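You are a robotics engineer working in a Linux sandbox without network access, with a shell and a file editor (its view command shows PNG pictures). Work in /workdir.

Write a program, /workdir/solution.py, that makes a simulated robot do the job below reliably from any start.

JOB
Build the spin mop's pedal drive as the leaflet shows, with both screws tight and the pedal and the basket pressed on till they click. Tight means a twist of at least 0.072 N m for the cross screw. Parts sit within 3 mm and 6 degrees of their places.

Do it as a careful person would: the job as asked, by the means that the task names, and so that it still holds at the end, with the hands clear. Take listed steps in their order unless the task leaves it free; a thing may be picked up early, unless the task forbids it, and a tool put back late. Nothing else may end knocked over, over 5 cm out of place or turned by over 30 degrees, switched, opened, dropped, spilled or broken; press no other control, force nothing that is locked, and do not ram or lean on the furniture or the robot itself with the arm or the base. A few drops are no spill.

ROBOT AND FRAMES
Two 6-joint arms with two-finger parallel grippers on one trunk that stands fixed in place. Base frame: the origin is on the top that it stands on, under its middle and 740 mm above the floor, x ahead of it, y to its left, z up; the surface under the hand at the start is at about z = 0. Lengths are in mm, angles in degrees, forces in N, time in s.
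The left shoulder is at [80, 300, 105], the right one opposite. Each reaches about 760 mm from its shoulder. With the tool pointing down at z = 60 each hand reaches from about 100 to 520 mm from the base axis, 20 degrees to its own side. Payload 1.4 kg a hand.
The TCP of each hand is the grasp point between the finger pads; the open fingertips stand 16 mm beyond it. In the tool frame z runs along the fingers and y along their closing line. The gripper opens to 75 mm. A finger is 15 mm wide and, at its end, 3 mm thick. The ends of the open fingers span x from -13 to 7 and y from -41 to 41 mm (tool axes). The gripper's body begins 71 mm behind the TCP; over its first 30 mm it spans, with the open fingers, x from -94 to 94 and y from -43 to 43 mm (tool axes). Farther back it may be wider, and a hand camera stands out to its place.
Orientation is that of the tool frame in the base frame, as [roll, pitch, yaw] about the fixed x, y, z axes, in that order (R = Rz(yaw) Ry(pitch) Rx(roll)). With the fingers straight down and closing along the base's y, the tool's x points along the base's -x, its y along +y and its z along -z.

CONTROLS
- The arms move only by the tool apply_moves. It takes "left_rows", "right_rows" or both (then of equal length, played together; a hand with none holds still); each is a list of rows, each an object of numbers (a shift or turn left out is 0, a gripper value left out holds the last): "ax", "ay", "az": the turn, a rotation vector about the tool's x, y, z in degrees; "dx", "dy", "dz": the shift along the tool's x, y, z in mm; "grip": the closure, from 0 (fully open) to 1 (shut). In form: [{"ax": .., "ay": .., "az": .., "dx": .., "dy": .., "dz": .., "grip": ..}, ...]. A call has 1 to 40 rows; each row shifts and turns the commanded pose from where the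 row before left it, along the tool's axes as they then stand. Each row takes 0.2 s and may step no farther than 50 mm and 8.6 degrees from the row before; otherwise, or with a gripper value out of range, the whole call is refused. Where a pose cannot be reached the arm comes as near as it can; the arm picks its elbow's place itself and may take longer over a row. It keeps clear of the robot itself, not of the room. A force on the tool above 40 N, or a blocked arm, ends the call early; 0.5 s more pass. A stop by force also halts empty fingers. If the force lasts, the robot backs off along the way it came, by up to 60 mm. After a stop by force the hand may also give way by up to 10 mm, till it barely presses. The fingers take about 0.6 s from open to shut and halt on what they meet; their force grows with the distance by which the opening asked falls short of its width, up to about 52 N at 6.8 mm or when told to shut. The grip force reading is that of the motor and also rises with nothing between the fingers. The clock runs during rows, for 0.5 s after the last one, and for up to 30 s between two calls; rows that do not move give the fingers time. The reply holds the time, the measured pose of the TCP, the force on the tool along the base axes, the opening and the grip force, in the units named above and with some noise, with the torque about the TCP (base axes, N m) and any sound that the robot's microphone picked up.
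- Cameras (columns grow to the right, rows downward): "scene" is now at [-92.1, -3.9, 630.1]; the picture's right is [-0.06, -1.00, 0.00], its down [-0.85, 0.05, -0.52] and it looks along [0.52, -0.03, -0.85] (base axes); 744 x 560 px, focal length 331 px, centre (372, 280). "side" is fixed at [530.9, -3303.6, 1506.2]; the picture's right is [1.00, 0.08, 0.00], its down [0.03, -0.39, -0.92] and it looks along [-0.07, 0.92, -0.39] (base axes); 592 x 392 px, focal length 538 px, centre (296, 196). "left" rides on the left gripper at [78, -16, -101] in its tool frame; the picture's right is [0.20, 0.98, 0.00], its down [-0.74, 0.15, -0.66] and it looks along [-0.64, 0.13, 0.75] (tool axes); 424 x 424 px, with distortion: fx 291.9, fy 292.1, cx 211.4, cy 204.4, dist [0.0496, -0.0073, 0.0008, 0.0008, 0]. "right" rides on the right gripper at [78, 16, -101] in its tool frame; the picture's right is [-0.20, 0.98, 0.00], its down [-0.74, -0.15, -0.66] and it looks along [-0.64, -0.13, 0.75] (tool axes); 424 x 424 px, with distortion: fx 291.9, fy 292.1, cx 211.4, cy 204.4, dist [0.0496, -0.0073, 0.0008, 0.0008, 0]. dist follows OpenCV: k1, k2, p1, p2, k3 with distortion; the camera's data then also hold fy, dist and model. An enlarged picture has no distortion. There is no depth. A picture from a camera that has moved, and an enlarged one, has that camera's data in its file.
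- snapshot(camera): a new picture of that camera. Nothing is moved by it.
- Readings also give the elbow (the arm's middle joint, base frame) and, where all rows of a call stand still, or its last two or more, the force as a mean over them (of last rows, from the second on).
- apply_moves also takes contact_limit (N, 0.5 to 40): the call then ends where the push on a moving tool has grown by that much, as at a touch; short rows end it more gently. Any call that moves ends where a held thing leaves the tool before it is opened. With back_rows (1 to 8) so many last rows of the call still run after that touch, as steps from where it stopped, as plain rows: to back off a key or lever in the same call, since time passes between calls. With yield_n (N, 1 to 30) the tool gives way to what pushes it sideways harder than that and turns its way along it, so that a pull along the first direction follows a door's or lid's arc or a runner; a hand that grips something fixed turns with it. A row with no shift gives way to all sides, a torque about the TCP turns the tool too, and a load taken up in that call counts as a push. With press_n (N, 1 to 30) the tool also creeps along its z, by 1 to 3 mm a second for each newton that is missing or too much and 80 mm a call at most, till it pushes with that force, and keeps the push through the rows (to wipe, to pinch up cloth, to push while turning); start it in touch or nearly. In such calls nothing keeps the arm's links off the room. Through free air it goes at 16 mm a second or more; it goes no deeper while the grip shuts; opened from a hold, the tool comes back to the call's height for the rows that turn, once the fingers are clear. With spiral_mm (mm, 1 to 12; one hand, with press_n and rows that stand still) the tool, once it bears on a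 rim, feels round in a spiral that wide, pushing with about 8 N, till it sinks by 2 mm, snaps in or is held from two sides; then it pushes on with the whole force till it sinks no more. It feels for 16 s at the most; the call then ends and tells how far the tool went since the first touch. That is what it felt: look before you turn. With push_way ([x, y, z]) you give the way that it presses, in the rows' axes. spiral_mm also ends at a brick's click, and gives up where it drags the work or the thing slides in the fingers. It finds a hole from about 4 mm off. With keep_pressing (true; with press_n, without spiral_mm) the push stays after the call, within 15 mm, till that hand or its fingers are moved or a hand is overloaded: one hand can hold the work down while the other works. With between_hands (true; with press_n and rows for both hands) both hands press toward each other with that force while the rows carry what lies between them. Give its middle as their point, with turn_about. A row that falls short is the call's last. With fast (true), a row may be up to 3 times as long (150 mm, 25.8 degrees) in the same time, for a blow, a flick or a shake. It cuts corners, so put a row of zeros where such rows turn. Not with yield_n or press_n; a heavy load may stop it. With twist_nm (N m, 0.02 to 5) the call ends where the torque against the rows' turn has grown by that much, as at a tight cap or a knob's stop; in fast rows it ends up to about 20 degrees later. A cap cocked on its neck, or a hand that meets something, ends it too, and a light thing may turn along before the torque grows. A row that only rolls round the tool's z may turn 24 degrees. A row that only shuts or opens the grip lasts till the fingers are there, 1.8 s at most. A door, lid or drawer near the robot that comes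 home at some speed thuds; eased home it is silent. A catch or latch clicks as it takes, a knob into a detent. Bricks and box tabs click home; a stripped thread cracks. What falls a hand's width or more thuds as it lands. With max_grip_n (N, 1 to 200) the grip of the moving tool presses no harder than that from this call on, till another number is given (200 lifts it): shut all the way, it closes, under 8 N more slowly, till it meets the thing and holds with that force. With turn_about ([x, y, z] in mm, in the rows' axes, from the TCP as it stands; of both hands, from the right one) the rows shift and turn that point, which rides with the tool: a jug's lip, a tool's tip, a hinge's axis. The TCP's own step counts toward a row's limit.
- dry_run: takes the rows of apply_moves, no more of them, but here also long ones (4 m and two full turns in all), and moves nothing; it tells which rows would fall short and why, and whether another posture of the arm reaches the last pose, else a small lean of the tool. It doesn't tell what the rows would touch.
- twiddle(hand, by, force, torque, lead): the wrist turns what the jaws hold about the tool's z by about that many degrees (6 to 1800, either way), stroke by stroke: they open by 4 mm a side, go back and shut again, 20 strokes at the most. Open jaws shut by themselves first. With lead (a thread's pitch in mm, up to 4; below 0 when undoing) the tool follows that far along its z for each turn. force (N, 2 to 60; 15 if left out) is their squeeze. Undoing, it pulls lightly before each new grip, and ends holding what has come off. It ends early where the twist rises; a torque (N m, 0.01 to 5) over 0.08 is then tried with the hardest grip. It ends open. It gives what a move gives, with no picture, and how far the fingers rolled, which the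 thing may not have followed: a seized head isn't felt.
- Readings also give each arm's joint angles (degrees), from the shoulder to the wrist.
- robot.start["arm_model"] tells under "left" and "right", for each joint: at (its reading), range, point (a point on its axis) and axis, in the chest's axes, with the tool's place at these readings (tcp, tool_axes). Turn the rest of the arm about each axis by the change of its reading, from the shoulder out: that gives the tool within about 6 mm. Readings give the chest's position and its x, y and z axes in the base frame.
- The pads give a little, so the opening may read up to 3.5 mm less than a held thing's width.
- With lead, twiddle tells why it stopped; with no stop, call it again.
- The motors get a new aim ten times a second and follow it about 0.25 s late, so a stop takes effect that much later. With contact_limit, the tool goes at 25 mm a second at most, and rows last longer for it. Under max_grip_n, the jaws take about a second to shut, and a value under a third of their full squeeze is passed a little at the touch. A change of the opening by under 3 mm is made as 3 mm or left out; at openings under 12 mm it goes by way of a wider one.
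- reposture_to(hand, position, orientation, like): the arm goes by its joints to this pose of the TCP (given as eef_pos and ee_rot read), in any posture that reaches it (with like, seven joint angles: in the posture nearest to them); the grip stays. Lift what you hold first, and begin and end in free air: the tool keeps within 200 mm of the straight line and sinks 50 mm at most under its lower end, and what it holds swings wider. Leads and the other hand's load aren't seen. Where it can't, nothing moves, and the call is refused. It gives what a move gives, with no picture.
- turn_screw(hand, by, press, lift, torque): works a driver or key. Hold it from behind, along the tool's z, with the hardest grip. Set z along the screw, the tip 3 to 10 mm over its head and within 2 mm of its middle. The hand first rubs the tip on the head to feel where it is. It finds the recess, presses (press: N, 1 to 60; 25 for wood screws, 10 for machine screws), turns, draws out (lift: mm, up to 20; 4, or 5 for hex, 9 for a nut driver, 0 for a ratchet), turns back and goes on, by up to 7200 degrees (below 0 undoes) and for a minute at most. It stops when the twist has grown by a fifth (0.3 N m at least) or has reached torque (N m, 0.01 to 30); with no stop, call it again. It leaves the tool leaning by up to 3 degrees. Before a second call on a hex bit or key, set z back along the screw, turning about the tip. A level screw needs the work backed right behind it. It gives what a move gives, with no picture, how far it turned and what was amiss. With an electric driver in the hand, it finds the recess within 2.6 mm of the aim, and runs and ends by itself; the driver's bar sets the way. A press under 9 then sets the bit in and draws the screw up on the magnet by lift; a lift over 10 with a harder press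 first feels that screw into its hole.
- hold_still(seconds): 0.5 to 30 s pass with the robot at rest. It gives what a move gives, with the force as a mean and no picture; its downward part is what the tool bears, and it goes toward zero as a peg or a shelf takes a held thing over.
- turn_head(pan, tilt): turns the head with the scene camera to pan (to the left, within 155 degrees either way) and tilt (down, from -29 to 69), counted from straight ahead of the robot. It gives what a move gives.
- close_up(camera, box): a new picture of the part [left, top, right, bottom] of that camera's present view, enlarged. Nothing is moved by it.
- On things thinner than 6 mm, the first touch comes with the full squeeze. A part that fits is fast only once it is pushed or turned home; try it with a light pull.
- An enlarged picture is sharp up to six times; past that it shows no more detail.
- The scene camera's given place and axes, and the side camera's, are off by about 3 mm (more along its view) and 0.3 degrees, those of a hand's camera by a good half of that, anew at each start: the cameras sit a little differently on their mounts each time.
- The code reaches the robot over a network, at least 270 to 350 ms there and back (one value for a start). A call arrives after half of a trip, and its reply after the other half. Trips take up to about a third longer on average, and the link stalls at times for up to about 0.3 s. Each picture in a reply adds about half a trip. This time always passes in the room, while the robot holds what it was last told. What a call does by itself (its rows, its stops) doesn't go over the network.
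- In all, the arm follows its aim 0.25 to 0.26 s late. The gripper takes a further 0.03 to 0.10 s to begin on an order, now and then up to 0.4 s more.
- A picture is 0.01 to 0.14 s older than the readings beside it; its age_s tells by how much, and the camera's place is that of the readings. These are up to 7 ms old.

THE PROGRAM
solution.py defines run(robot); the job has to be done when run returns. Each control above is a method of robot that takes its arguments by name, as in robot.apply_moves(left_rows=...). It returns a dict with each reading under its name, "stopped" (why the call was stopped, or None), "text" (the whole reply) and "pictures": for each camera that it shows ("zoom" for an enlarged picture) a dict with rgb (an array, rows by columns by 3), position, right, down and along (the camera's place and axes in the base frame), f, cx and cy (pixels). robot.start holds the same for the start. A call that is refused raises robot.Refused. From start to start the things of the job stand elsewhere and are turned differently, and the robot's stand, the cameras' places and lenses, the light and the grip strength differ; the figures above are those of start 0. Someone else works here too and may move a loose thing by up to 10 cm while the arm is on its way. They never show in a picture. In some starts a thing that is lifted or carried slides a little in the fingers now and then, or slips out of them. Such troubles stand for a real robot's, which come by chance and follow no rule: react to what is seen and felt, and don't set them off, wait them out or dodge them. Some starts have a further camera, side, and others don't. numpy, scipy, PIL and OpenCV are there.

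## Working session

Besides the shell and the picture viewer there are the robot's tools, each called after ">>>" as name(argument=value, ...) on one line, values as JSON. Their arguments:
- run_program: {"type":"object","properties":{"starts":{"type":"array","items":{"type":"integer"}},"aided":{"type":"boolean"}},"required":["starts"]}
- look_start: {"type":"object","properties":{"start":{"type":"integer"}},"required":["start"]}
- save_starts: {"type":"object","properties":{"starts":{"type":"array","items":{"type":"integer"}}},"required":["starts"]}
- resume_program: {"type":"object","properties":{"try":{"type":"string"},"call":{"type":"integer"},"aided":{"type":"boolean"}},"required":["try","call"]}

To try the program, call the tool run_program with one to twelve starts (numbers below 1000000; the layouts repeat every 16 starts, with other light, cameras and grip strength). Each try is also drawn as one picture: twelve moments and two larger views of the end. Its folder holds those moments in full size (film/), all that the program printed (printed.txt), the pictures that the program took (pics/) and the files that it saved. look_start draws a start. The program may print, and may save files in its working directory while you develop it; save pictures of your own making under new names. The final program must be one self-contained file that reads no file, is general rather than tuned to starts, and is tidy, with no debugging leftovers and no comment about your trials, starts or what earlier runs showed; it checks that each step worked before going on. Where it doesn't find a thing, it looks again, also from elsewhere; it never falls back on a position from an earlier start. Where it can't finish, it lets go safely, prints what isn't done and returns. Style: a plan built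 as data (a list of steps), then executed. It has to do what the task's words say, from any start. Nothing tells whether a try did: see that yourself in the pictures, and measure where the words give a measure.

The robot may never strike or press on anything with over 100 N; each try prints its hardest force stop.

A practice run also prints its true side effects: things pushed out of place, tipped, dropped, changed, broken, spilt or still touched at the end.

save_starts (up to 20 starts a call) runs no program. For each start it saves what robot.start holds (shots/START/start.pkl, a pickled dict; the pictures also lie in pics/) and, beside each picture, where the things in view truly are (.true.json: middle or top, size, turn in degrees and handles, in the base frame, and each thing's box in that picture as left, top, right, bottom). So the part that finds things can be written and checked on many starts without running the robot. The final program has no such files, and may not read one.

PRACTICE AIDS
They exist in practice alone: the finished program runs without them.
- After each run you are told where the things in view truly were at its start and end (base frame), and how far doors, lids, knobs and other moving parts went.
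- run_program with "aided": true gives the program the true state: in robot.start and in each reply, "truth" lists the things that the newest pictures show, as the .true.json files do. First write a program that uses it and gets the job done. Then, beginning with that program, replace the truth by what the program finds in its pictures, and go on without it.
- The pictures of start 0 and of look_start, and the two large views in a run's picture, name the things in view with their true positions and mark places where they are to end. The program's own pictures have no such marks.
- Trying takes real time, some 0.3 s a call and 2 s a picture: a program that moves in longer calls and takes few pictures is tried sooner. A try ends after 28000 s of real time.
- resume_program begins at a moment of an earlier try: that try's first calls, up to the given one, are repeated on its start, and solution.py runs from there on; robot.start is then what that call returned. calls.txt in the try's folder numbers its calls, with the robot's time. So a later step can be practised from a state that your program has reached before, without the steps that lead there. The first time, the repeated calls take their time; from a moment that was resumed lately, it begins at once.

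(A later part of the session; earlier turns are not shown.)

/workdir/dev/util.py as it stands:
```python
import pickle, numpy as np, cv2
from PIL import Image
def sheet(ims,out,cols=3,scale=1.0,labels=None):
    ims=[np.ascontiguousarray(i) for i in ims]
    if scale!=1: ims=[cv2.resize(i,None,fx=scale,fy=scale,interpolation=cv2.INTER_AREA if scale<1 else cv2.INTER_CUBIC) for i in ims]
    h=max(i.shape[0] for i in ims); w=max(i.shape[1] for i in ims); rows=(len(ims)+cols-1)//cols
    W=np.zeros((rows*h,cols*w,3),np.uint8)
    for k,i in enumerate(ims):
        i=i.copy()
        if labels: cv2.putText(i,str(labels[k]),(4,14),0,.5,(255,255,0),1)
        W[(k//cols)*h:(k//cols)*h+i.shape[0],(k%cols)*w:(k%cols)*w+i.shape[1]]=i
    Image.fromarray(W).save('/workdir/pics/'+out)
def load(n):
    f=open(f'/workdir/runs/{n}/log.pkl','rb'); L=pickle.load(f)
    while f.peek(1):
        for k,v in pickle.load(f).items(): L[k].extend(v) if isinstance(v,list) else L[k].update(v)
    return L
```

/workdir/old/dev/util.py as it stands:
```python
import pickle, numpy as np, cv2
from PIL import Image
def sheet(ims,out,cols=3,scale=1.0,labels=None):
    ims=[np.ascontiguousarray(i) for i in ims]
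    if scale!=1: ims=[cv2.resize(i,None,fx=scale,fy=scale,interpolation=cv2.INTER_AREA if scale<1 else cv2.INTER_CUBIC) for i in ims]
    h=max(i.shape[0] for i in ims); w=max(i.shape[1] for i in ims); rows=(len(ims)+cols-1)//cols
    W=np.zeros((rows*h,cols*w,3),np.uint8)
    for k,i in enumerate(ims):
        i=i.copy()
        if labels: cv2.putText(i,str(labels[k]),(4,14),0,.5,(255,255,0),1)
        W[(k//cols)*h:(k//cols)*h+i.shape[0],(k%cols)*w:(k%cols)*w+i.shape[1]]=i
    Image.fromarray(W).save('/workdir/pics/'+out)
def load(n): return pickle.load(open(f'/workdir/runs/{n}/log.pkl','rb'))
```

```bash
cd /workdir && cat src/h_arm.py src/j_move.py
```

```text
# ---------------------------------------------------------------- moving an arm

class Arm:
    """One arm. 'q' is what its joints read, 'goal' what they should and 'aim' what they were last told; poses are
    true ones, by the calibration. The joints stick: each stops short by a lag, which is learnt for both directions and added to the next order.
    'station' holds the postures in which it works while the other arm moves; without one it is folded up for that.
    'banned' lists the postures that the robot has refused it, and 'pressed' is the thing whose click it listens for."""
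    STIFFNESS = 1000 * np.array([80, 80, 80, 10, 10, 10.0])
    LAG = radians([[-0.22, -0.43, -0.3, -0.19, -0.37, -0.28], [0.22, 0.65, 0.35, 0.21, 0.33, 0.3]])

    def __init__(self, robot, hand, model):
        self.robot, self.hand, self.model = robot, hand, model
        self.lag, self.creep = self.LAG.copy(), self.LAG - self.LAG.mean(0)
        self.q, self.aim, self.goal, self.slack = None, None, None, np.zeros(6)
        self.load, self.grasp, self.squeeze, self.station, self.pressed, self.banned = None, None, None, None, None, []
        self.read(robot.start)

    def read(self, reply):
        q = solve_joints(foot_of(self.hand), read_pose(reply, self.hand))
        if self.q is not None:
            self.slack = np.clip(self.slack - (q - self.q) / radians(0.13), -1, 1)
        self.q, self.width, self.reply = q, reply[self.hand + "_width"], reply
        if self.pressed and any(sound in str(reply.get("heard")) for sound in ("snap", "click")):
            self.pressed.fast = True

    @property
    def frames(self):
        return self.model.frames(self.hand, self.q, self.slack)

    @property
    def pose(self):
        return self.frames[-1]

    @property
    def force(self):
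        return np.array(self.reply[self.hand + "_contact_force"])

    @property
    def guarded(self):
        """Whether the robot keeps the arm from coming nearer to its body."""
        return "robot's body" in self.reply["text"] or self.reply.get(f"{self.hand} joints allow a turn about the tool's z of") == [0, 0]

    def twist(self, point):
        """The torque on the tool, in N m, about the vertical through a point."""
        return self.reply[self.hand + "_wrist_torque"][2] + np.cross(self.pose[:3, 3] - point, self.force)[2] / 1000

    def joints_for(self, T):
        """What the joints read when the tool has gone from here to the poses T."""
        true = solve_joints(self.model.foot(self.hand), T)
        travel = true - self.q - self.model.offsets(self.hand, self.slack)
        return true - self.model.offsets(self.hand, np.clip(self.slack - travel / radians(0.03), -1, 1))

    def levers(self, point, frames=None):
        """How a point that rides with the tool moves with each joint."""
        return np.array([np.cross(F[:3, axis], point - F[:3, 3]) for F, axis in zip(frames or self.frames, AXES)]).T

    def anchor(self):
        """Tells the arm to be where it is, so that the aim is known."""
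        self.aim, place = self.q, {key: self.reply[f"{self.hand}_{name}"] for key, name in (("position", "eef_pos"), ("orientation", "ee_rot"))}
        with suppress(self.robot.Refused):
            self.read(self.robot.reposture_to(hand=self.hand, **place))

    def rows_for(self, aims):
        """The rows that lead through these aims of the joints."""
        if self.aim is None:
            self.anchor()
        poses = chain(foot_of(self.hand), np.r_[[self.aim], aims])[-1]
        steps = to_twist(inv(poses[:-1]) @ poses[1:]) * [1, 1, 1, 180 / pi, 180 / pi, 180 / pi]
        return [dict(zip(("dx", "dy", "dz", "ax", "ay", "az"), step)) for step in steps.tolist()]

    def first_refused(self, path):
        """The number of the first posture of a path that the robot says it would not take; None if it would take all."""
        with suppress(self.robot.Refused):
            short = re.search(r"fall short: row (\d+)", self.robot.dry_run(**{self.hand + "_rows": self.rows_for(path)})["text"])
            return short and int(short[1]) - 1

    def send(self, aims, width=None, **options):
        """Plays rows through these aims of the joints. Tells whether all of them ran."""
        rows = self.rows_for(aims)
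        sizes = norm(np.reshape([list(row.values()) for row in rows], (-1, 2, 3)), axis=2) / [49.5, 8.5]
        long = np.flatnonzero(sizes.max(1) > (3 if "fast" in options else 1))
        if len(long):
            return self.send(np.insert(aims, long, (np.r_[[self.aim], aims][long] + aims[long]) / 2, axis=0), width, **options)
        if width is not None:
            rows = [dict(row, grip=float(np.clip(1 - width / 75, 0, 1))) for row in rows]
        for first in range(0, len(rows), 40):
            self.read(self.robot.apply_moves(**{self.hand + "_rows": rows[first:first + 40]}, **options))
            self.banned += [self.q] * self.guarded
            if self.reply["stopped"] or self.guarded or any("out of reach" in key for key in self.reply):
                self.aim = None
                return False
        self.aim = aims[-1]
        return True

    def glide(self, aim, rows):
        if self.aim is None:
            self.anchor()
        return self.send(np.linspace(self.aim, aim, rows + 1)[1:])

    def led(self, path):
        """The aims that make the joints follow a path; a joint that is to stay keeps its aim."""
        travel = np.diff(np.r_[[self.q], path], axis=0)
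        ahead = np.cumsum(travel[::-1], axis=0)[::-1]
        way = np.tanh(np.where(np.abs(travel) > radians(0.1), travel, ahead[0]) / radians(0.06))
        aims = path - self.lag.mean(0) + way * (self.lag[1] - self.lag[0]) / 2
        return aims if self.aim is None else np.where(travel.any(0), aims, self.aim)

    def relax(self):
        """Stops pushing, by aiming each joint at where it is."""
        self.send(self.q[None] - self.lag.mean(0))

    def can_follow(self, path):
        """Whether a path keeps within the joints' ranges, or leaves them no further than the arm now does."""
        return leeway(path).min() >= min(0, leeway(self.q) - 0.005)

    def follow(self, path, width=None, free=True):
        """Moves along a path of joint readings. In free air the lags are learnt from where it ends."""
        if not self.can_follow(path):
            raise Trouble(f"the {self.hand} hand cannot reach that far")
        self.goal, whole = path[-1], np.r_[[self.q], path]
        if not self.send(self.led(path), width):
            self.give_way(whole)
        self.learn((path[-1] - whole[max(len(path) - 3, 0)]) * free)

    def give_way(self, path):
        """Reports a stop on this path. Where the robot has kept the arm off its body, that first goes back a little."""
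        why = "too near the body" if self.guarded else self.reply["stopped"] or "out of reach"
        if self.guarded:
            self.send(path[np.argmin(norm(path - self.q, axis=1))::-1][:7])
        raise Trouble(f"the {self.hand} arm was stopped: {why}")

    def learn(self, last):
        """Learns the lags of the joints that have just moved by 'last' in free air.
        A large surprise comes from a load or a drift of the aim, and so holds for both directions."""
        side = (last < 0).astype(int), np.arange(6)
        surprise = (np.abs(last) > radians(0.1)) * np.clip(self.q - self.aim - self.lag[side], -0.02, 0.02)
        usual = np.clip(surprise, -0.006, 0.006)
        self.lag[side] += 0.2 * usual
        self.lag += surprise - 0.85 * usual

    def refresh(self):
        """Forgets the aim and the lags, which loads and contacts have shifted."""
        self.aim, self.lag = None, self.LAG.copy()

    def between(self, A, B, step):
        """Poses on the straight way from A to B, at most 'step' mm apart and closer at the end."""
        twist = to_twist(inv(A) @ B)
        n = int(max(norm(twist[:3]), 250 * norm(twist[3:])) / step) + 1
        return np.array([A @ from_twist(twist * k / n) for k in [*range(1, n), n - 0.4, n - 0.1, n]])

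    def line(self, T, step=15, width=None, free=True):
        self.follow(self.joints_for(self.between(self.pose, T, step)), width, free)

    def lifted(self, T, height):
        """The posture from which the shoulder alone lets the tool down by this much, to the pose T."""
        q = self.joints_for(T)
        return q - np.eye(6)[1] * height / norm(T[:2, 3] - self.model.frames(self.hand, q)[1][:2, 3])

    def hover(self, T, height, step=8):
        """Goes to where the shoulder alone lets the tool down to the pose T, by about this height."""
        self.line(self.model.frames(self.hand, self.lifted(T, height), self.slack)[-1], step)
        if self.pose[2, 3] < T[2, 3] + height - 3:
            self.rise(T[2, 3] + height - self.pose[2, 3])

    def trimmed(self, T, point, radius):
        """The posture, reached by shoulder and wrist alone, that has a point of the tool where the pose T has it and is
        turned alike about the vertical; and how far each joint's share of the way moves things within this radius."""
        q = self.q.copy()
        for _ in range(3):
            frames = self.model.frames(self.hand, q, self.slack)
            here = carry(frames[-1], point)
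            levers = np.r_[self.levers(here, frames), [[radius * F[2, axis] for F, axis in zip(frames, AXES)]]]
            miss = np.r_[carry(T, point) - here, radius * yaw_of(T @ inv(frames[-1]))]
            joints = [1, 3, 4, 5] if abs(levers[3, 5]) > 20 else max([1, 3, 4], [1, 3, 5], key=lambda j: abs(np.linalg.det(levers[:3, j])))
            q[joints] += np.linalg.solve(levers[:len(joints), joints], miss[:len(joints)])
        return q, np.abs(q - self.q) * norm(levers, axis=0)

    def settle(self, T, point, radius=0.0, within=0.5):
        """Moves the wrist till the shoulder alone would let a point of the tool down to where the pose T has it.
        Small steps would only make a joint stick and jump, so one that is off backs away and creeps up anew."""
        upper_arm = self.q[:3]
        for tries in range(9):
            self.goal, misses = self.trimmed(T, point, radius)
            off = (misses > within + 0.07 * tries) & (np.arange(6) > 2)
            if not off.any():
                break
            side = (self.levers(carry(self.pose, point))[2] > 0).astype(int), np.arange(6)
            before, aim = self.q, np.r_[upper_arm, (self.goal - off * self.creep[side])[3:]] - self.lag.mean(0)
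            if not self.send(aim + np.outer([1, 1, 0.7, 0.45, 0.25, 0.1, 0], radians(1.2) * off * (2 * side[0] - 1))):
                self.give_way(before[None])
            self.creep[side] += 0.3 * off * np.clip(self.q - self.goal, -0.01, 0.01)
            self.learn((self.q - before) * ~off * (np.abs(self.q - before) > radians(0.3)))
        say('settled after', tries)

    def sink(self, T, point, patience=1.5):
        """Lets a point of the tool down by the shoulder alone, to the height that the pose T has it at, or till the
        shoulder has fallen behind by 'patience' degrees. Gives how far it has stayed above that height."""
        behind, shoulder = 0.0, self.q[1] - self.lag[0, 1] - radians(0.2)
        for _ in range(60):
            here = carry(self.pose, point)
            above, lever = here[2] - carry(T, point)[2], -self.levers(here)[2, 1]
            if above < 0.8 or behind > radians(patience):
                break
            step = np.clip(0.7 * above / lever, radians(0.25), radians(0.6 + 100 / lever))
            aim = self.goal + np.clip(0.5 * (self.goal - self.q), -0.003, 0.003) - self.lag.mean(0)
            aim[1] = shoulder = shoulder + step
            if not self.glide(aim, 3):
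                break
            moved = (here[2] - carry(self.pose, point)[2]) / lever
            behind = 0.0 if moved > 0.6 * step else behind + step - moved
        return carry(self.pose, point)[2] - carry(T, point)[2]

    def swoop(self, path, T, width):
        """Opens the fingers, hurries along a path and lets the tool down by the shoulder to the pose T."""
        drop = np.linspace(self.lifted(T, 11), self.joints_for(T) + radians(0.6) * np.eye(6)[1], 5)
        path = np.r_[path, [(path[-1] + drop[0]) / 2, drop[0]]]
        if not self.can_follow(np.r_[path, drop]):
            raise Trouble(f"the {self.hand} hand cannot reach that far")
        if not self.send(np.r_[[self.q - self.lag.mean(0)] * 2, self.led(path), drop[1:] - self.lag.mean(0)], width, fast=True):
            self.give_way(path)

    def pushing(self, posture, point, force):
        """How far beyond a posture the joints must strive for the tool, held up there, to push down at this point of it and not lean."""
        frames = self.model.frames(self.hand, posture, self.slack)
        return -force * self.levers(carry(frames[-1], point), frames)[2] / self.STIFFNESS

    def push(self, posture, point, force):
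        aim = posture - self.lag.mean(0) + self.pushing(posture, point, force)
        if leeway(aim) < 0 or not self.glide(aim, 4):
            raise Trouble(f"the {self.hand} arm cannot push there")

    def rise(self, height):
        """Lifts the tool by the shoulder alone."""
        goal = self.pose[2, 3] + height
        for more in (0, 1.5, 3, 4.5):
            angle = (goal + more - self.pose[2, 3]) / norm(self.levers(self.pose[:3, 3])[:, 1])
            self.follow(self.q - np.outer([0.4, 0.8, 1], np.eye(6)[1] * angle))
            if self.pose[2, 3] > goal - 1.5 - 0.1 * height:
                return

    @property
    def grips(self):
        """Whether the shut fingers stand as far apart as they should on the thing."""
        return -3.6 < self.width - self.grasp.width < 1.5

    def check_grip(self):
        if not self.grips:
            raise Trouble(f"the {self.load.name} has slipped from the fingers")

    def set_fingers(self, width, squeeze=None):
        options = {} if squeeze in (None, self.squeeze) else {"max_grip_n": squeeze}
        self.squeeze = squeeze or self.squeeze
        if self.aim is None:
            self.anchor()
        self.send(self.aim[None], width, **options)


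# ---------------------------------------------------------------- finding ways for the arms

PAST_FINGERS = spin(radians(-17), 0)
ALL_ROUND = shift(np.array([0, 7, 0, -7, 0]), np.array([0, 0, 7, 0, -7]), -3)


class Barred(Trouble):
    """There is no way to a posture, or the robot would not take it."""


def strain(q):
    """How ill postures suit fine work; infinite where they cannot be had."""
    margin, cramped = degrees(leeway(q)), np.maximum(-q[..., 1] - 0.1, 0) * 4
    return np.where(margin > 2.5, 12 / np.maximum(margin, 1) + (q[..., 4] / 0.7) ** 2 + (q[..., 5] / 2.5) ** 2 + cramped ** 2, np.inf)


class Mover(Bench):
    """Takes the hands from place to place, clear of everything."""

    def __init__(self, robot):
        super().__init__(robot)
        self.dice, self.working = np.random.default_rng(0), "left"
        self.body = Obstacles([(KEEP_OUT, np.eye(4))], ((), ()), Clutter())

    def room(self, arm, obstacles, q, width, load=None):
        """The least room, beyond what it needs, that any part of the arm and of its load has in these postures.
        The robot guards its own body by what the joints read, so that is heeded as well."""
        def around(frames, balls, obstacles):
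            centres, radii = arm_balls(frames)
            points = np.concatenate([carry(frames[-1], balls[:, :3]), centres[..., 4:, :]], -2)
            return obstacles.room(points, np.r_[balls[:, 3] + balls[:, 4], radii[4:] + 12], obstacles is not self.body).min(-1)

        balls = gripper_balls(arm.hand, width)
        rooms = [around(chain(foot_of(arm.hand), q), balls[-21:], self.body)] + [150 * norm(q - posture, axis=-1) - 25 for posture in arm.banned]
        if load:
            balls = np.r_[balls, np.pad(carry(load.place, load.kind.hull), ((0, 0), (0, 2)))]
        return np.min(rooms + [around(self.model.frames(arm.hand, q), balls, obstacles)], axis=0)

    def margin(self, arm):
        return 12 + self.error(arm.hand) / 2

    def threaded(self, arm, postures):
        """A path through these postures, in steps that start and end gently."""
        dense = np.concatenate([np.linspace(a, b, 25)[1:] for a, b in zip(postures, postures[1:])])
        dense = gaussian_filter1d(np.r_[[postures[0]] * 4, dense, [postures[-1]] * 4], 1.0, axis=0, mode="nearest")
        poses = self.model.frames(arm.hand, dense)[-1]
        steps = to_twist(inv(poses[:-1]) @ poses[1:])
        way = np.r_[0, np.cumsum(np.maximum(norm(steps[:, :3], axis=1) / 44, norm(steps[:, 3:], axis=1) / radians(7.5)))]
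        speeds = next(v for v in (np.minimum(1, np.minimum(np.arange(n) + 1, n - np.arange(n)) / 4) for n in count(1)) if v.sum() >= way[-1])
        return np.array([np.interp(np.cumsum(speeds) / speeds.sum() * way[-1], way, joint) for joint in dense.T]).T

    def way_to(self, arm, goal, width):
        """A low path to a posture that keeps a margin, which shrinks near its ends; None if every path is blocked.
        If none of the usual paths will do, the best of them is bent at random for as long as that helps."""
        obstacles, margin, unsafe = self.obstacles(arm, planned=False), self.margin(arm), 1e4
        ends = np.array([arm.q, goal])
        end_room = self.room(arm, obstacles, ends, width, arm.load)
        end_places = self.model.frames(arm.hand, ends)[-1][:, :3, 3]

        def judged(vias):
            vias = np.clip(vias, LOWEST + 0.03, HIGHEST - 0.03)
            path = self.threaded(arm, [ends[0], *vias, ends[1]])
            dense = np.r_[path, (path + np.r_[[arm.q], path[:-1]]) / 2]
            away = norm(self.model.frames(arm.hand, dense)[-1][:, None, :3, 3] - end_places, axis=2)
            room = self.room(arm, obstacles, dense, width, arm.load)
            lack = np.maximum(np.minimum(margin, (end_room + 0.15 * away - 1).min(1)) - room, 0)
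            safe = arm.can_follow(path) and (room > np.minimum(margin / 3, (end_room + 0.03 * away - 3).min(1))).all()
            return norm(lack) + unsafe * (not safe), path, vias

        lifts = [ends - radians([0, angle, 0, -angle / 3, 0, 0]) for angle in (0, 7, 14, 24)]
        tucks = [lifts[2] + share * (FOLDED - lifts[2]) * [0, 1, 1, 1, 1, 0] for share in (0.35, 0.7, 1)]
        usual = lifts[1:] + [[lifts[2][0], *vias, lifts[2][1]] for vias in tucks] + tucks
        best = judged(lifts[0])
        for k in range(600):
            if best[0] == 0 or best[0] < unsafe and k > 120:
                break
            bend = self.dice.normal(0, self.dice.uniform(0.02, 0.3), 6) * (self.dice.random((len(best[2]), 1)) < 0.6)
            best = min(best, judged(usual[k] if k < len(usual) else best[2] + bend), key=lambda way: way[0])
        return best[1] if best[0] < unsafe else None

    def allowed_way(self, arm, goal, width, beyond=()):
        """A free path to a posture, which the robot agrees to take, as it does the postures beyond it."""
        for _ in range(5):
            path = self.way_to(arm, goal, width)
            if path is None:
                break
            some = path[::-(len(path) // (40 - len(beyond)) + 1)][::-1]
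            k = arm.first_refused(np.array([*some, *beyond]))
            if k is None:
                return path
            arm.banned.append([*some, *beyond][k])
            say('BARRED', arm.hand, k, len(some), degrees(arm.banned[-1]).round())
            if k >= len(some) or norm(some[k] - goal) < 0.15:
                break
        raise Barred(f"the {arm.hand} hand has no free way")

    def travel(self, arm, goal, width=None, then=None):
        """Takes the arm to a posture, after the other one has made way, provided that the tool can then go on through these poses."""
        if leeway(goal) < 0:
            raise Trouble(f"the {arm.hand} hand cannot reach that far")
        other = self.other(arm)
        if other.station is None and np.abs(other.q - FOLDED)[:4].max() > 0.2:
            self.park(other)
        if not arm.load:
            arm.refresh()
        beyond = () if then is None else [q for q in arm.joints_for(then) if leeway(q) > 0.02]
        path = self.allowed_way(arm, goal, max(arm.width, width or 0), beyond)
        self.working = arm.hand
        arm.follow(path, None if arm.load else width)

    def park(self, arm, swing=0.0):
        goal = FOLDED + [swing, 0, 0, 0, 0, 0]
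        if swing and self.room(arm, self.obstacles(arm, planned=False), goal, arm.width, arm.load) < 10:
            raise Trouble(f"the {arm.hand} arm cannot be swung aside")
        if np.abs(arm.q - goal).max() > 0.03:
            arm.follow(self.allowed_way(arm, goal, arm.width))

    def vantage(self, arm, point, distances, novelty=0.0, slants=(12, 62)):
        """A posture from which the hand's camera looks at the point, so many degrees off the vertical;
        'novelty' favours those that differ from earlier ones."""
        n = 12000
        heading, slant, roll = (radians(self.dice.uniform(*span, n)) for span in ((0, 360), slants, (70, 290)))
        looks, far = turn(2, heading) @ turn(0, pi + slant) @ turn(2, roll), self.dice.uniform(*distances, n)
        tools = pose(looks, point) @ shift(z=-far) @ PAST_FINGERS @ inv(self.model.mount(arm.hand))
        q, obstacles = arm.joints_for(tools), self.obstacles(arm)
        earlier = np.array([s.q for s in self.model.sightings if s.camera == arm.hand] or [arm.q])[-12:]
        fresh = norm((q[:, None] - earlier) * [1, 1.5, 1.5, 1.5, 1.5, 0.7], axis=2).min(1)
        costs = strain(q) - novelty * np.fmin(fresh, 1.8) + far / 100 + 15 * np.maximum(lean_of(tools @ pose(DOWN)) - radians(35), 0)
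        hidden = []
        for some in np.array_split(q[np.argsort(costs)[:np.isfinite(costs).sum()]], 20):
            for posture in some[self.room(arm, obstacles, some, arm.width, arm.load) > self.margin(arm)] if len(some) else ():
                ray = np.linspace(point, self.model.camera(arm.hand, posture)[:3, 3], 20)[5:]
                if obstacles.room(ray, 0).min() > 3:
                    return posture
                hidden.append(posture)
        if not hidden:
            raise Trouble(f"the {arm.hand} hand finds no place to look from")
        return hidden[0]

    def acquaint(self, arm):
        """Calibrates an arm by looking at the larger things from several postures."""
        foot = self.model.foot(arm.hand)[:3, 3]
        marks = [thing for thing in self.known() if not thing.parent and thing.kind.shape.flaw < 0.2 and thing.kind.shape.radius > 25]
        large = sorted((thing for thing in marks if thing.name in ("housing", "cover")), key=lambda thing: norm(thing.middle - foot))
        large = [thing for thing in large if norm(thing.middle - foot) < 560] or large[:1]
        for k, target in enumerate((8 * large)[:8]):
            if self.error(arm.hand) < 8:
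                break
            self.travel(arm, self.vantage(arm, target.middle, (210, 300), novelty=4.0 * (k > 0)), 30)
            self.find_mount(arm)
            view = self.picture(arm.hand)
            if self.sight(arm.hand, target, self.error(arm.hand), view):
                for thing in marks:
                    if thing is not target and norm(view.project(thing.middle) - view.centre) < 0.36 * view.size[0]:
                        self.sight(arm.hand, thing, 12, view)
        if self.error(arm.hand) > 8:
            raise Trouble(f"the {arm.hand} hand's camera does not make out the housing")

    def views(self):
        """Ever more views of the table: from the head with the arms swung aside, and then from the hands."""
        for swing in (0, -65, 50):
            for arm in self.arms.values():
                with suppress(Trouble):
                    self.park(arm, radians(swing) * SIDES[arm.hand])
            yield self.overview()
        for (far, bearing), arm in product(((190, 75), (260, 35), (420, 25), (420, -10), (230, -20), (400, -40), (200, -70)), self.arms.values()):
            with suppress(Trouble):
                self.acquaint(arm)
                point = carry(foot_of(arm.hand) @ spin(radians(bearing) * SIDES[arm.hand]), far * X)
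                self.travel(arm, self.vantage(arm, point, (280, 340)), 0)
                yield self.picture(arm.hand)

    def take_stock(self, wanted, most=None):
        """Surveys the table for as long as a wanted thing is missing, in so many views at most."""
        for view in islice(self.views(), most):
            self.survey(view)
            if all(thing.root.place is not None for thing in wanted):
                return
```

```bash
cd /workdir && cat dev/lg.sh dev/m3.py dev/lib.py dev/t47.py; ls; ls runs | tail -15
```

```text
#!/bin/bash
# lg.sh run from to [all]: log lines between call numbers
awk -F'[][]' -v a=${2:-0} -v b=${3:-99999} '/^\[/{split($2,x," "); n=x[1]} n>=a && n<=b' /workdir/runs/$1/log.txt | { if [ -z "$4" ]; then grep -v "  fit "; else cat; fi; } | grep -v '^  File\|^    \|^$' | sed -E 's/([0-9]\.[0-9]{2})[0-9]+/\1/g; s/  +/ /g' | cut -c1-200
def rel(b,step):
    x=b.offset(step); return np.r_[x[:3],degrees(x[3:])].round(1)
def tru(b,cam,screw):
    if not _Dev.last: return ''
    T=_Dev.last; c=[t for t in T if t['name']=='gear cover']; s=[t for t in T if t['name'].startswith('cross screw') and 'driver' not in t['name'] and norm(np.array(t['centre'][:2])-screw.middle[:2])<30]
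    return (s and c and round((s[0]['yaw']-c[0]['yaw'])%360)),c and c[0]['yaw'],s and s[0]['centre']
def run(robot):
    first=0
    if _BLOB: b=_restore(Worker,robot,_BLOB); first=int(_LABEL.split()[0]) if _LABEL[0].isdigit() else _FIRST
    else: b=Worker(robot,PLAN); b.get_ready()
    b.ATTEMPTS=_ATTEMPTS
    try:
        for k,step in list(enumerate(PLAN))[first:]:
            if k in _SKIP: continue
            _dump(b,f'{k} {step.part}')
            b.perform(step)
        _dump(b,'end'); print('ALL DONE')
    except Trouble as t: print('GAVE UP at',k,t); say('GAVE UP',t)
    b.wind_up()
_ATTEMPTS=6; _SKIP=(); _FIRST=0; _Dev.wall=185
import glob,pickle,time,sys
sys.path.insert(0,'/workdir/dev')
for _f in sorted(glob.glob('/workdir/src/[a-y]_*.py')): exec(compile(open(_f).read(),_f,'exec'))
from util import sheet, load
np.set_printoptions(precision=2,suppress=True,linewidth=170)
def overlay(view,items,others=(),scale=2):
    im=cv2.resize(view.raw,None,fx=scale,fy=scale,interpolation=cv2.INTER_CUBIC)
    for shape,T in items:
        e=Edges(view,shape,T,others,2500)
        if not len(e.points): continue
        at,_=e.drawn(inv(view.pose)@T)
        for a,o in zip(((at+.5)*scale-.5).round().astype(int),e.outline):
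            cv2.circle(im,tuple(map(int,a)),1 if scale>1.5 else 0,(255,0,255) if o else (255,255,0),-1)
    return im
def bundle(build,x,step,items,pose_of,reach=(4,3,2.5,2.5,2.5,2.5)):
    """items: (view, others, key); pose_of(x,key) -> pose. Least squares on the distance to found edge points."""
    from scipy.spatial import cKDTree
    from scipy.optimize import least_squares
    x0=x.copy()
    for r in reach:
        S=build(x); obs=[]
        for v,o,key in items:
            T=pose_of(x,key); e=Edges(v,S,T,o,600); found,n,w=e.search(inv(v.pose)@T,r); obs.append((v,key,e.index,e.outward*(np.abs(S.marks[2][e.index,2])*(S.marks[4][e.index]==WIRE))[:,None],found,n,w,S.marks[0][e.index]))
        base=S; w0=np.abs(S.marks[2][:,2]).max()
        def res(y):
            S=build(x+y*step,base); out=[]
            for v,key,idx,off,found,n,w,_ in obs:
                p=S.marks[0][idx]+off*np.abs(S.marks[2][:,2]).max()/w0
                out.append(((found-v.project(carry(pose_of(x+y*step,key),p)))*n).sum(1)*np.sqrt(w))
            return np.r_[np.concatenate(out),(x+y*step-x0)/step*.3]
        s=least_squares(res,np.zeros(len(x)),loss='cauchy',f_scale=.5,diff_step=None,jac=lambda y:np.array([(res(y+d*.02)-res(y))/.02 for d in np.eye(len(y))]).T,max_nfev=5); x=x+s.x*step
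    return x
class Fake:
    """Serves saved scene tiles."""
    def __init__(s,n,k=0):
        s.L=load(f'009_start{n}'); s.start=dict(s.L['start']); s.use(k); s.truth=[]
        for t in s.L['truth']:
            if not any(u['name']==t['name'] and norm(np.subtract(u['centre'],t['centre']))<5 for u in s.truth): s.truth.append(t)
    def use(s,k):
        S=s.L['sets'][k]; T=S['tiles']; s.start.update(S['read']); s.p=T[0]
        s.big=np.vstack([np.hstack([t['rgb'] for t in T[3*j:3*j+3]]) for j in range(3)])
    def close_up(s,camera,box):
        z=744/(box[2]-box[0])/3; M=np.float32([[z,0,-3*box[0]*z+(z-1)/2],[0,z,-3*box[1]*z+(z-1)/2]])
        src=s.big if z>=1 else cv2.GaussianBlur(s.big,(0,0),.35/z)
        return {'pictures':{'zoom':dict(s.p,rgb=cv2.warpAffine(src,M,(744,560),flags=cv2.INTER_CUBIC),f=s.p['f']*z,cx=(s.p['cx']-3*box[0])*z,cy=(s.p['cy']-3*box[1])*z)}}
exec(open('/workdir/dev/hook.py').read().split('_view_init = View')[0].split('class _Dev')[0])
def restore(run,label,cls=None):
    """Bench state of a try, with a dummy robot."""
    src=open('/workdir/dev/hook.py').read(); g=dict(globals()); exec(src[src.index('class _Dev'):src.index('def say')]+src[src.index('def _restore'):src.index('def _save')],g)
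    class R: start=pickle.load(open('/workdir/shots/0/start.pkl','rb'))
    return g['_restore'](cls or globals().get('Builder',Mover),R,load(run)['states'][label])
from lib import *
L=load(sys.argv[1]); last={}
for n,T in L['truth']:
    for t in T:
        if any(k in t['name'] for k in sys.argv[2:]):
            v=np.r_[t['centre'],t['yaw']]
            if t['name'] not in last or np.abs(v-last[t['name']]).max()>2: print(n,t['name'],v); last[t['name']]=v
dev
k0.py
mont.py
old
pics
runs
shots
solution.py
src
src_041
src_042
src_043
src_043b
src_044
src_045
src_047
start0
046_start4
046_start6
047_start3
048_start32
048_start33
048_start34
048_start35
048_start36
048_start38
048_start39
048_start40
048_start42
048_start43
048_start46
048_start47
```

```bash
cd /workdir && for n in 32 33 34 35 36 38 39 40 42 43 46 47; do echo "== $n"; awk '/DUMP|dump/{print}' runs/048_start$n/log.txt | head -0; sed -n '/6 cover/,/7 screw 1/p' runs/048_start$n/log.txt | grep -E "direct|tilt|sunk|TROUBLE|under" | sed -E 's/([0-9]\.[0-9]{1})[0-9]+/\1/g; s/  +/ /g' | cut -c1-110 | grep -E "direct|tilt|TROUBLE|under"; done
```

```text
== 32
[519 697s] cover direct 3.0 relay inf
[540 732s] cover left tilt 15.8 q [-49. 42. -45. -14. 4. 22.]
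[566 775s] under 0.9 13.5 13.6 0.2
== 33
[362 551s] cover direct 4.8 relay inf
[388 597s] cover left tilt 31.9 q [-23. -4. 19. -33. 25. 51.]
[414 638s] under 0.7 13.3 13.3 0.1
== 34
[504 723s] cover direct 5.3 relay inf
[527 755s] cover left tilt 38.8 q [-64. 50. -56. -16. 33. 55.]
[620 915s] TROUBLE the cover does not go into its place 
[623 921s] cover direct 9.2 relay 9.3
[627 928s] cover left tilt 41.9 q [-66. 51. -56. -16. 37. 57.]
[722 1090s] TROUBLE the cover does not go into its place 
[760 1149s] cover direct inf relay 7.7
[794 1202s] cover direct 2.6 relay inf
[819 1240s] cover right tilt 29.6 q [ 32. -9. 24. -46. -10. -15.]
[842 1276s] under 0.7 12.8 14.8 1.2
[846 1282s] under 0.9 14.3 15.0 1.6
[850 1293s] under 1.0 14.1 15.2 1.2
[850 1293s] TROUBLE the cover is not seen in its place 
[855 1302s] under 0.8 12.7 14.8 1.2
[859 1309s] under 1.0 18.5 15.0 1.4
[863 1320s] under 0.8 14.9 14.8 1.7
[863 1320s] cover direct 3.0 relay inf
[884 1354s] cover right tilt 0.7 q [ 26. 21. -11. -13. 1. -12.]
[910 1395s] under 0.9 12.7 13.4 0.2
== 35
[496 698s] cover direct 4.0 relay inf
[525 746s] cover right tilt 46.1 q [ 42. 4. 19. -67. -13. -16.]
[588 839s] TROUBLE the cover does not go into its place 
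[591 845s] cover direct 1.9 relay inf
[594 846s] cover right tilt 44.8 q [ 42. 4. 19. -64. -15. -19.]
[660 947s] TROUBLE the cover does not go into its place 
[702 1016s] cover direct 3.3 relay inf
[723 1050s] cover left tilt 23.5 q [-47. 38. -38. -18. 17. 43.]
[745 1084s] under 0.8 12.0 13.5 0.0
== 36
[377 543s] cover direct inf relay 10.5
[412 600s] cover direct 2.6 relay inf
[435 640s] cover left tilt 2.5 q [-14. -7. 20. -9. 2. 74.]
[455 673s] under 0.9 12.3 13.3 0.1
== 38
[367 514s] cover direct 4.7 relay inf
[394 562s] cover right tilt 31.8 q [ 2. 25. -17. -5. -30. -95.]
[415 595s] under 0.9 13.4 13.1 0.1
== 39
[464 657s] cover direct inf relay 6.9
[492 700s] cover direct 1.9 relay inf
[514 738s] cover right tilt 1.3 q [ 25. 18. -8. -16. -0. -92.]
[536 774s] under 0.9 13.9 13.4 0.2
== 40
[297 436s] cover direct inf relay 7.3
[304 447s] TROUBLE the cover is not where it was seen 
[352 497s] cover direct inf relay 7.6
[367 531s] TROUBLE the left arm was stopped: stopped in row 6 (left hand): the held thing left the tool; the c
[416 582s] cover direct inf relay 8.0
[447 637s] cover direct 2.2 relay inf
[466 670s] cover left tilt 15.8 q [-40. 31. -26. -14. -14. -45.]
[516 754s] TROUBLE the housing has moved 
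[552 814s] cover direct 1.8 relay inf
[576 855s] cover left tilt 15.6 q [-40. 37. -37. -13. -10. -28.]
[626 937s] under 0.9 12.3 13.7 0.2
== 42
[617 854s] cover direct 1.8 relay inf
[638 884s] cover left tilt 0.2 q [ 32. -4. 17. -14. 2. 52.]
[661 919s] under 0.9 11.9 13.0 0.2
== 43
[382 605s] cover direct 5.5 relay inf
[409 649s] cover left tilt 39.3 q [-64. 47. -51. -15. 35. 61.]
[455 729s] TROUBLE the housing has moved 
[458 734s] cover direct 2.7 relay inf
[462 743s] cover left tilt 38.6 q [-64. 45. -48. -18. 34. 60.]
[541 878s] TROUBLE the cover does not go into its place 
[581 944s] cover direct 5.2 relay inf
[609 989s] cover left tilt 41.2 q [-63. 51. -57. -19. 34. 52.]
[657 1069s] under 0.5 16.6 16.6 2.3
[661 1076s] under 0.4 16.3 16.4 2.4
[665 1080s] under 0.4 12.7 16.5 2.4
[665 1080s] TROUBLE the cover is not seen in its place 
[670 1087s] under 0.5 15.3 17.1 2.4
[674 1092s] under 0.6 12.9 16.6 2.5
[678 1097s] under 0.5 13.9 16.6 2.3
[678 1097s] cover direct 1.4 relay inf
[701 1140s] cover right tilt 7.0 q [ 25. 14. -3. -19. -3. -29.]
[729 1188s] under 0.8 12.2 13.6 0.1
== 46
[347 486s] cover direct 4.2 relay inf
[367 518s] cover left tilt 14.7 q [-37. 32. -26. -14. -7. -23.]
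[461 669s] under 0.5 15.5 17.1 2.0
[465 675s] under 0.5 11.2 17.5 2.3
[469 683s] under 0.6 14.0 17.1 2.4
[469 683s] TROUBLE the cover is not seen in its place 
[474 691s] under 0.5 15.3 16.7 2.1
[478 696s] under 0.5 15.5 17.6 2.1
[482 705s] under 0.8 16.6 17.2 2.3
[482 705s] cover direct 3.6 relay inf
[505 744s] cover left tilt 23.1 q [-35. 23. -14. -26. -10. -24.]
[530 786s] under 0.8 14.0 13.2 0.1
== 47
[355 529s] cover direct 13.5 relay 7.9
[383 572s] cover direct 2.6 relay inf
[403 607s] cover left tilt 22.9 q [-55. 11. 2. -23. 19. 51.]
[427 645s] under 0.9 13.1 12.9 0.1
```

```bash
cd /workdir && cat dev/hook.py | head -90; cat dev/dry.sh; cat dev/build.py
```

```text
# ---------------------------------------------------------------- DEV HOOK
import pickle as _pk, time as _time, base64 as _b64, zlib as _zl, traceback as _tb
np.set_printoptions(precision=2, suppress=True, linewidth=200)
class _Dev:
    n = 0; t = 0; fits = []; calls = []; states = {}; log = None; truth = []; pics = {}; reads = {}; last = None; cap = 1e9; wall = 1e9; t0 = _time.time()
class _Cap(BaseException): pass
def say(*a):
    if _Dev.log is None: _Dev.log = open('log.txt', 'w')
    print(f'[{_Dev.n} {_Dev.t:.0f}s]', *a, file=_Dev.log, flush=True)
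class _Spy:
    def __init__(s, robot): s._r, s.start, s.Refused = robot, robot.start, robot.Refused
    def __getattr__(s, name):
        def call(**k):
            if _Dev.t > _Dev.cap or _time.time() - _Dev.t0 > 60 * _Dev.wall: raise _Cap()
            if len(_Dev.pics) > 20: _save()
            r = getattr(s._r, name)(**k); _Dev.n += 1; _Dev.t = r.get('t', _Dev.t)
            if name == 'dry_run':
                if 'every row' not in r['text']: say('  dry', r['text'][:200])
            elif name != 'close_up':
                _Dev.calls.append((_Dev.n, name, {a: b for a, b in k.items() if 'rows' not in a}, {a: b for a, b in r.items() if a not in ('pictures', 'truth')}))
                odd = {a: b for a, b in r.items() if b and a not in ('t', 'text', 'pictures', 'truth', 'stops so far') and not a.startswith(('left_', 'right_', 'chest', 'head')) and 'allow a turn' not in a}
                if odd: say('  reply', name, odd)
            else:
                r['pictures']['zoom']['n'] = _Dev.n; _Dev.pics[_Dev.n] = cv2.imencode('.jpg', r['pictures']['zoom']['rgb'], [cv2.IMWRITE_JPEG_QUALITY, 93, cv2.IMWRITE_JPEG_SAMPLING_FACTOR, cv2.IMWRITE_JPEG_SAMPLING_FACTOR_444])[1]
                if 'truth' in r: _Dev.truth.append((_Dev.n, r['truth'])); _Dev.last = r['truth']
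                _Dev.reads[_Dev.n] = dict({a: b for a, b in r.items() if a not in ('pictures', 'truth')}, cam={a: b for a, b in r['pictures']['zoom'].items() if a != 'rgb'})
            return r
        return call
_view_init = View.__init__
def _vi(self, picture, *a, **k):
    _view_init(self, picture, *a, **k); self.n = picture.get('n', -1)
View.__init__ = _vi
_fitted = Bench.fitted
def _f(self, view, thing, starts, reach, spread, *a, **k):
    f = _fitted(self, view, thing, starts, reach, spread, *a, **k)
    if view.size[0] < 800:
        arm = self.arms.get(view.camera)
        _Dev.fits.append(dict(n=view.n, name=thing.name, cam=view.camera, f=view.f, centre=view.centre, pose=view.pose, white=view.white, covers=[c.astype(np.float32) for c in view.covers],
            starts=np.array(starts), reach=reach, spread=spread, found=f.pose, merit=(f.outline, f.edges, f.share), held=isinstance(thing.parent, Arm),
            axes=thing.parent.pose[:3, :3] if thing.parent else np.eye(3), others=[(t.name, t.pose) for t in self.known(thing)], hand=arm and (arm.width, arm.pose)))
        c = thing.kind.shape.centre; d = carry(f.pose, c) - carry(starts[0], c); r = degrees(Rotation.from_matrix(f.pose[:3, :3] @ starts[0][:3, :3].T).as_rotvec())
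        if isinstance(thing.parent, Arm): d, r = d @ thing.parent.pose[:3, :3], r @ thing.parent.pose[:3, :3]
        if view.camera != 'scene' or f.merit > .55: say(f'  fit {view.camera} {thing.name}{" (held)" if isinstance(thing.parent, Arm) else ""} {f.outline:.2f}/{f.edges:.2f} sh{f.share:.2f} d', d.round(1), 'r', r.round(1))
    return f
Bench.fitted = _f
_send = Arm.send
def _s(self, aims, *a, **k):
    ok = _send(self, aims, *a, **k); _Dev.calls and _Dev.calls[-1][2].update(hand=self.hand, aim=aims[-1], q=self.q, rows=len(aims), tool=self.pose); return ok
Arm.send = _s
def _dump(b, label):
    try: _dump0(b, label)
    except Exception: say('DUMP FAILED', _tb.format_exc())
def _dump0(b, label):
    key = lambda p: None if p is None else ('arm', p.hand) if isinstance(p, Arm) else ('thing', p.name)
    plain = lambda o, *skip: {k: v for k, v in vars(o).items() if k not in skip}
    _Dev.states[label] = _pk.dumps(dict(n=_Dev.n, model=plain(b.model, 'sightings'), sightings=[vars(s) for s in b.model.sightings], clutter=np.packbits(b.clutter.taken),
        arms={h: dict(plain(a, 'robot', 'model', 'load', 'reply', 'grasp', 'pressed'), load=a.load and a.load.name, grasp=a.grasp and (a.grasp.width,a.grasp.centre,a.grasp.force)) for h, a in b.arms.items()},
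        things={k: dict(plain(t, 'kind', 'parent'), parent=key(t.parent), lie=t.kind.lie) for k, t in b.things.items()},
        lenses={k: dict(f=v.f, cx=v.centre[0] + .5, cy=v.centre[1] + .5, size=v.size, white=v.white) for k, v in b.lenses.items()},
        rest=plain(b, 'robot', 'model', 'clutter', 'arms', 'things', 'lenses', 'plan', 'body')))
    say('=== STATE', label, 'wall', round((_time.time() - _Dev.t0) / 60, 1))
def _restore(cls, robot, blob):
    S = _pk.loads(blob); b = cls.__new__(cls); b.robot = robot; _Dev.n = S['n']
    b.model = Calibration.__new__(Calibration); vars(b.model).update(S['model']); b.model.sightings = [Sighting(**s) for s in S['sightings']]
    b.clutter = Clutter(); b.clutter.taken = np.unpackbits(S['clutter'])[:b.clutter.taken.size].reshape(Clutter.SIZE) > 0
    b.clutter.apart = cv2.distanceTransform((~b.clutter.taken).astype(np.uint8), cv2.DIST_L2, 5).clip(0, 250) * Clutter.CELL
    b.lenses = {k: View(dict(v, rgb=np.zeros((*v['size'][::-1], 3), np.uint8)), np.eye(4), v['white']) for k, v in S['lenses'].items()}
    table = kinds(); b.things = {k: Thing(k, table[k.rstrip(' 12')]) for k in S['things']}; b.arms = {}
    for h, a in S['arms'].items():
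        arm = b.arms[h] = Arm(robot, h, b.model); vars(arm).update(a); arm.load = b.things.get(a['load']); arm.grasp = a.get('grasp') and Grasp((a['grasp']+(None,))[1], 0, a['grasp'][0], ())
    for k, t in S['things'].items():
        vars(b.things[k]).update(t); b.things[k].kind.lie = t.get('lie', b.things[k].kind.lie); p = t['parent']; b.things[k].parent = p and (b.arms if p[0] == 'arm' else b.things)[p[1]]
    vars(b).update(S['rest']); b.plan = PLAN; b.body = Obstacles([(KEEP_OUT, np.eye(4))], ((), ()), Clutter()); return b
def _save():
    _pk.dump(dict(fits=_Dev.fits, calls=_Dev.calls, states=_Dev.states, truth=_Dev.truth, pics=_Dev.pics, reads=_Dev.reads), open('log.pkl', 'ab'))
    for k in ('fits', 'calls', 'states', 'truth', 'pics', 'reads'): getattr(_Dev, k).clear()
def _guard(f):
    def run(robot):
        t0 = _time.process_time()
        try: f(_Spy(robot))
        except _Cap: say('TIME CAP'); print('TIME CAP')
        except Exception: say(_tb.format_exc()); print(_tb.format_exc().strip().split(chr(10))[-1])
        say('cpu', _time.process_time() - t0, 'rss', __import__('resource').getrusage(0).ru_maxrss >> 10); _save()
    return run
#!/bin/bash
cd /workdir; python dev/dry.py 0 1 2 3 4 5 6 7 > dev/d1.txt 2>&1 & python dev/dry.py 8 9 10 11 12 13 14 15 > dev/d2.txt 2>&1; wait
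cat dev/d1.txt dev/d2.txt | grep -v "made up\| stay " | uniq -c | sed -E 's/([0-9]\.[0-9]{1})[0-9]+/\1/g; s/  +/ /g; s/^ 1 //; s/ cpu .*//' | cut -c1-230 | head -60
"""build.py [dev main file] [try state-label]   (no args: the final program)"""
import sys,glob,pickle,base64,zlib
src='\n\n'.join(open(f).read().strip('\n')+'\n' for f in sorted(glob.glob('/workdir/src/[a-z]_*.py')))
if len(sys.argv)>1:
    src+='\n\n'+open('/workdir/dev/hook.py').read()+'\n_BLOB = None\n'
    src+='_STARTS = '+repr({tuple(map(float,pickle.load(open(f,'rb'))['pictures']['scene']['position'])):int(f.split('/')[-2]) for f in glob.glob('/workdir/shots/*/start.pkl')})+'\n'
    if len(sys.argv)>2:
        sys.path.insert(0,'/workdir/dev'); import util; blob=util.load(sys.argv[2])['states'][sys.argv[3]]
        src+=f"_LABEL = {sys.argv[3]!r}\n_BLOB = _zl.decompress(_b64.b64decode({base64.b64encode(zlib.compress(blob))!r}))\n"
        print('resume at call',pickle.loads(blob)['n'])
    src+=open('/workdir/dev/'+sys.argv[1]).read()+'\nrun = _guard(run)\n'
else:
    import re
    src=''.join(l for l in src.splitlines(True) if not re.match(r' *(say|_dump)\(',l))
    assert not re.search(r'\b(say|rel|tru|_dump)\(|_tb',src)
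compile(src,'solution.py','exec'); open('/workdir/solution.py','w').write(src)
```

```bash
cd /workdir && dev/lg.sh 048_start34 520 575 all | head -60; cat > dev/t70.py <<'E'
from lib import *
L=load(sys.argv[1]); a,b=int(sys.argv[2]),int(sys.argv[3])
for n,T in L['truth']:
    if a<=n<=b:
        print(n,[(t['name'],t['centre'],t['yaw'],t.get('size')) for t in T if any(k in t['name'] for k in sys.argv[4:])])
E
cd dev; python t70.py 048_start34 520 575 cover housing spindle | cut -c1-330
```

```text
[521 747s] pick miss [ 0.41 0.35 -0.59]
[522 749s] closed 15.1
[524 751s] fit left cover (held) 0.98/0.84 sh0.62 d [-0.7 0.3 -0.1] r [-0.6 -0.1 0.2]
[527 755s] fit left cover (held) 0.99/0.84 sh0.62 d [ 0. -0. -0.] r [-0. 0. -0.]
[527 755s] cover left tilt 38.87 q [-64. 50. -56. -16. 33. 55.]
[533 768s] settled after 3
[533 768s] lined up 33 [-0.5 1.7 43.5 0.8 0.8 0. ]
[540 778s] sunk 27.0 [-0.9 0.4 31.6 -0.7 0.3 -0. ] [ 0.7 -3.2 7.2]
[543 781s] fit left cover (held) 0.97/0.83 sh0.63 d [ 0.1 -0.1 -0.1] r [0.3 0.8 0. ]
[552 801s] settled after 8
[552 801s] lined up 33 [-0.9 1.5 40.8 0.8 0.8 0.1]
[556 807s] sunk 27.0 [-1.7 2.4 32.6 0. 0.6 0.1] [0.3 0.5 2.3]
[559 810s] fit left cover (held) 0.97/0.84 sh0.64 d [ 0.1 -0. -0.1] r [ 0.1 0.3 -0.1]
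[568 830s] settled after 8
[568 830s] lined up 33 [ 1. -0.7 34.7 0.1 0.9 -0. ]
[572 836s] sunk 27.0 [ 0.6 0.3 32.9 0. 1. -0. ] [-1. 0.9 3.1]
[575 839s] fit left cover (held) 0.97/0.83 sh0.66 d [ 0. -0. -0.1] r [ 0. 0.2 -0. ]
524 [('gear housing', [350.0, -112.0, 18.0], 179.0, [172.0, 152.0, 36.0]), ('red spindle', [290.0, -142.0, 37.0], 168.0, [34.0, 34.0, 64.0]), ('gear cover', [372.0, 202.0, 40.0], 175.0, [172.0, 94.0, 38.0])]
527 [('gear housing', [350.0, -112.0, 18.0], 179.0, [172.0, 152.0, 36.0]), ('red spindle', [290.0, -142.0, 37.0], 168.0, [34.0, 34.0, 64.0]), ('gear cover', [347.0, -141.0, 104.0], 178.0, [172.0, 94.0, 38.0])]
543 [('gear housing', [350.0, -112.0, 18.0], 179.0, [172.0, 152.0, 36.0]), ('red spindle', [290.0, -142.0, 37.0], 167.0, [34.0, 34.0, 64.0]), ('gear cover', [344.0, -146.0, 75.0], 179.0, [172.0, 94.0, 38.0])]
559 [('gear housing', [350.0, -112.0, 18.0], 179.0, [172.0, 152.0, 36.0]), ('red spindle', [290.0, -142.0, 37.0], 167.0, [34.0, 34.0, 64.0]), ('gear cover', [345.0, -146.0, 75.0], 180.0, [172.0, 94.0, 38.0])]
575 [('gear housing', [350.0, -112.0, 18.0], 179.0, [172.0, 152.0, 36.0]), ('red spindle', [290.0, -142.0, 37.0], 167.0, [34.0, 34.0, 64.0]), ('gear cover', [343.0, -145.0, 76.0], 179.0, [172.0, 94.0, 38.0])]
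```

```bash
cd /workdir && for n in 32 33 35 36 38 39 40 42 43 46 47; do echo "== $n"; sed -n '/6 cover/,/7 screw 1/p' runs/048_start$n/log.txt | grep -E "fit (left|right) housing|tilt|sunk 27|TROUBLE" | sed -E 's/([0-9]\.[0-9]{2})[0-9]+/\1/g; s/  +/ /g; s/ d \[.*//; s/\] \[[^s]*$//; s/ q \[.*//; s/^\[([0-9]+) [0-9]+s\]/\1/; s/fit (left|right) housing/H/; s/sunk 27.0 \[ ?([^ ]+ [^ ]+ [^ ]+).*/S \1/' | tr '\n' ';' | cut -c1-900; echo; done
```

```text
== 32
539 H 0.98/0.96 sh0.37;540 cover left tilt 15.80;550 S -0.8 0.3 27.2;

== 33
388 cover left tilt 31.98;395 S 0.4 -1.3 27.8;

== 35
525 cover right tilt 46.12;535 S 6.2 2.2 32.2;544 S 6.1 1.5 32.1;558 S 8.6 3. 31.7;567 S 5.8 2.3 32.3;576 S 6.7 2.8 32.3;585 S 5. 1.4 32.5;588 TROUBLE the cover does not go into its place ;594 cover right tilt 44.86;605 S 9.8 2.5 31.5;618 S 7.4 1.8 32.;629 S 6.1 1.5 32.1;637 S 6.8 1.9 32.;648 S 5. 2.8 32.2;657 S 6.4 1.4 32.2;660 TROUBLE the cover does not go into its place ;687 H 0.93/0.83 sh0.61;689 H 0.93/0.86 sh0.64;702 H 0.88/0.82 sh0.65;722 H 1.00/0.93 sh0.35;723 cover left tilt 23.50;731 S -1.5 2. 26.9;

== 36
434 H 0.97/0.94 sh0.31;435 cover left tilt 2.57;441 S 0.1 1.4 27.2;

== 38
394 cover right tilt 31.87;400 S -0.6 -1.2 27.4;

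== 39
513 H 1.00/0.94 sh0.36;514 cover right tilt 1.34;520 S 0.2 1.5 25.3;

== 40
304 TROUBLE the cover is not where it was seen ;367 TROUBLE the left arm was stopped: stopped in row 6 (left hand): the held thing left the tool; the commanded pose is now the measured one ;465 H 0.94/0.97 sh0.29;466 cover left tilt 15.81;477 S 1.3 2.1 34.1;488 S -0.8 -0.2 24.3;516 TROUBLE the housing has moved ;536 H 0.92/0.91 sh0.62;538 H 0.99/0.97 sh0.60;552 H 0.98/0.95 sh0.63;575 H 0.99/0.99 sh0.34;576 cover left tilt 15.68;590 S -1.8 -0.5 24.2;

== 42
637 H 0.88/0.95 sh0.37;638 cover left tilt 0.26;645 S 0.5 -1.5 27.7;

== 43
409 cover left tilt 39.36;427 S -0.3 1.4 24.5;455 TROUBLE the housing has moved ;462 cover left tilt 38.65;475 S -1.3 0.7 31.2;488 S -2.2 3.3 32.2;499 S -0.6 3.5 32.4;516 S -3.7 5. 32.4;529 S -1.3 4. 31.9;538 S -1.3 1.8 32.3;541 TROUBLE the cover does not go into its place ;563 H 0.98/0.85 sh0.50;565 H 1.00/0.99 sh0.40;581 H 0.99/0.96 sh0.40;609 cover left tilt 41.23;621 S -0.2 0.6 27.5;665 TROUBLE the cover is not seen in its place ;700 H 0.93/0.91 sh0.40;701 cover right tilt 7.06;711 S 2.1 0.7 27.4;

== 46
366 H 0.52/0.74 sh0.38;366 H 0.53/0.73 sh0.38;366 H 0.67/0.64 sh0.38;367 cover left tilt 14.76;380 S 1. 0.6 31.8;391 S 1.2 0.7 31.7;402 S 2.8 0.6 32.3;413 S 0.7 1.1 32.7;424 S 1.3 2.6 25.8;469 TROUBLE the cover is not seen in its place ;504 H 0.93/0.81 sh0.27;505 cover left tilt 23.11;516 S -1.5 -1. 25.9;

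== 47
402 H 0.99/0.99 sh0.30;403 cover left tilt 22.97;412 S -0.3 0.1 26.3;
```

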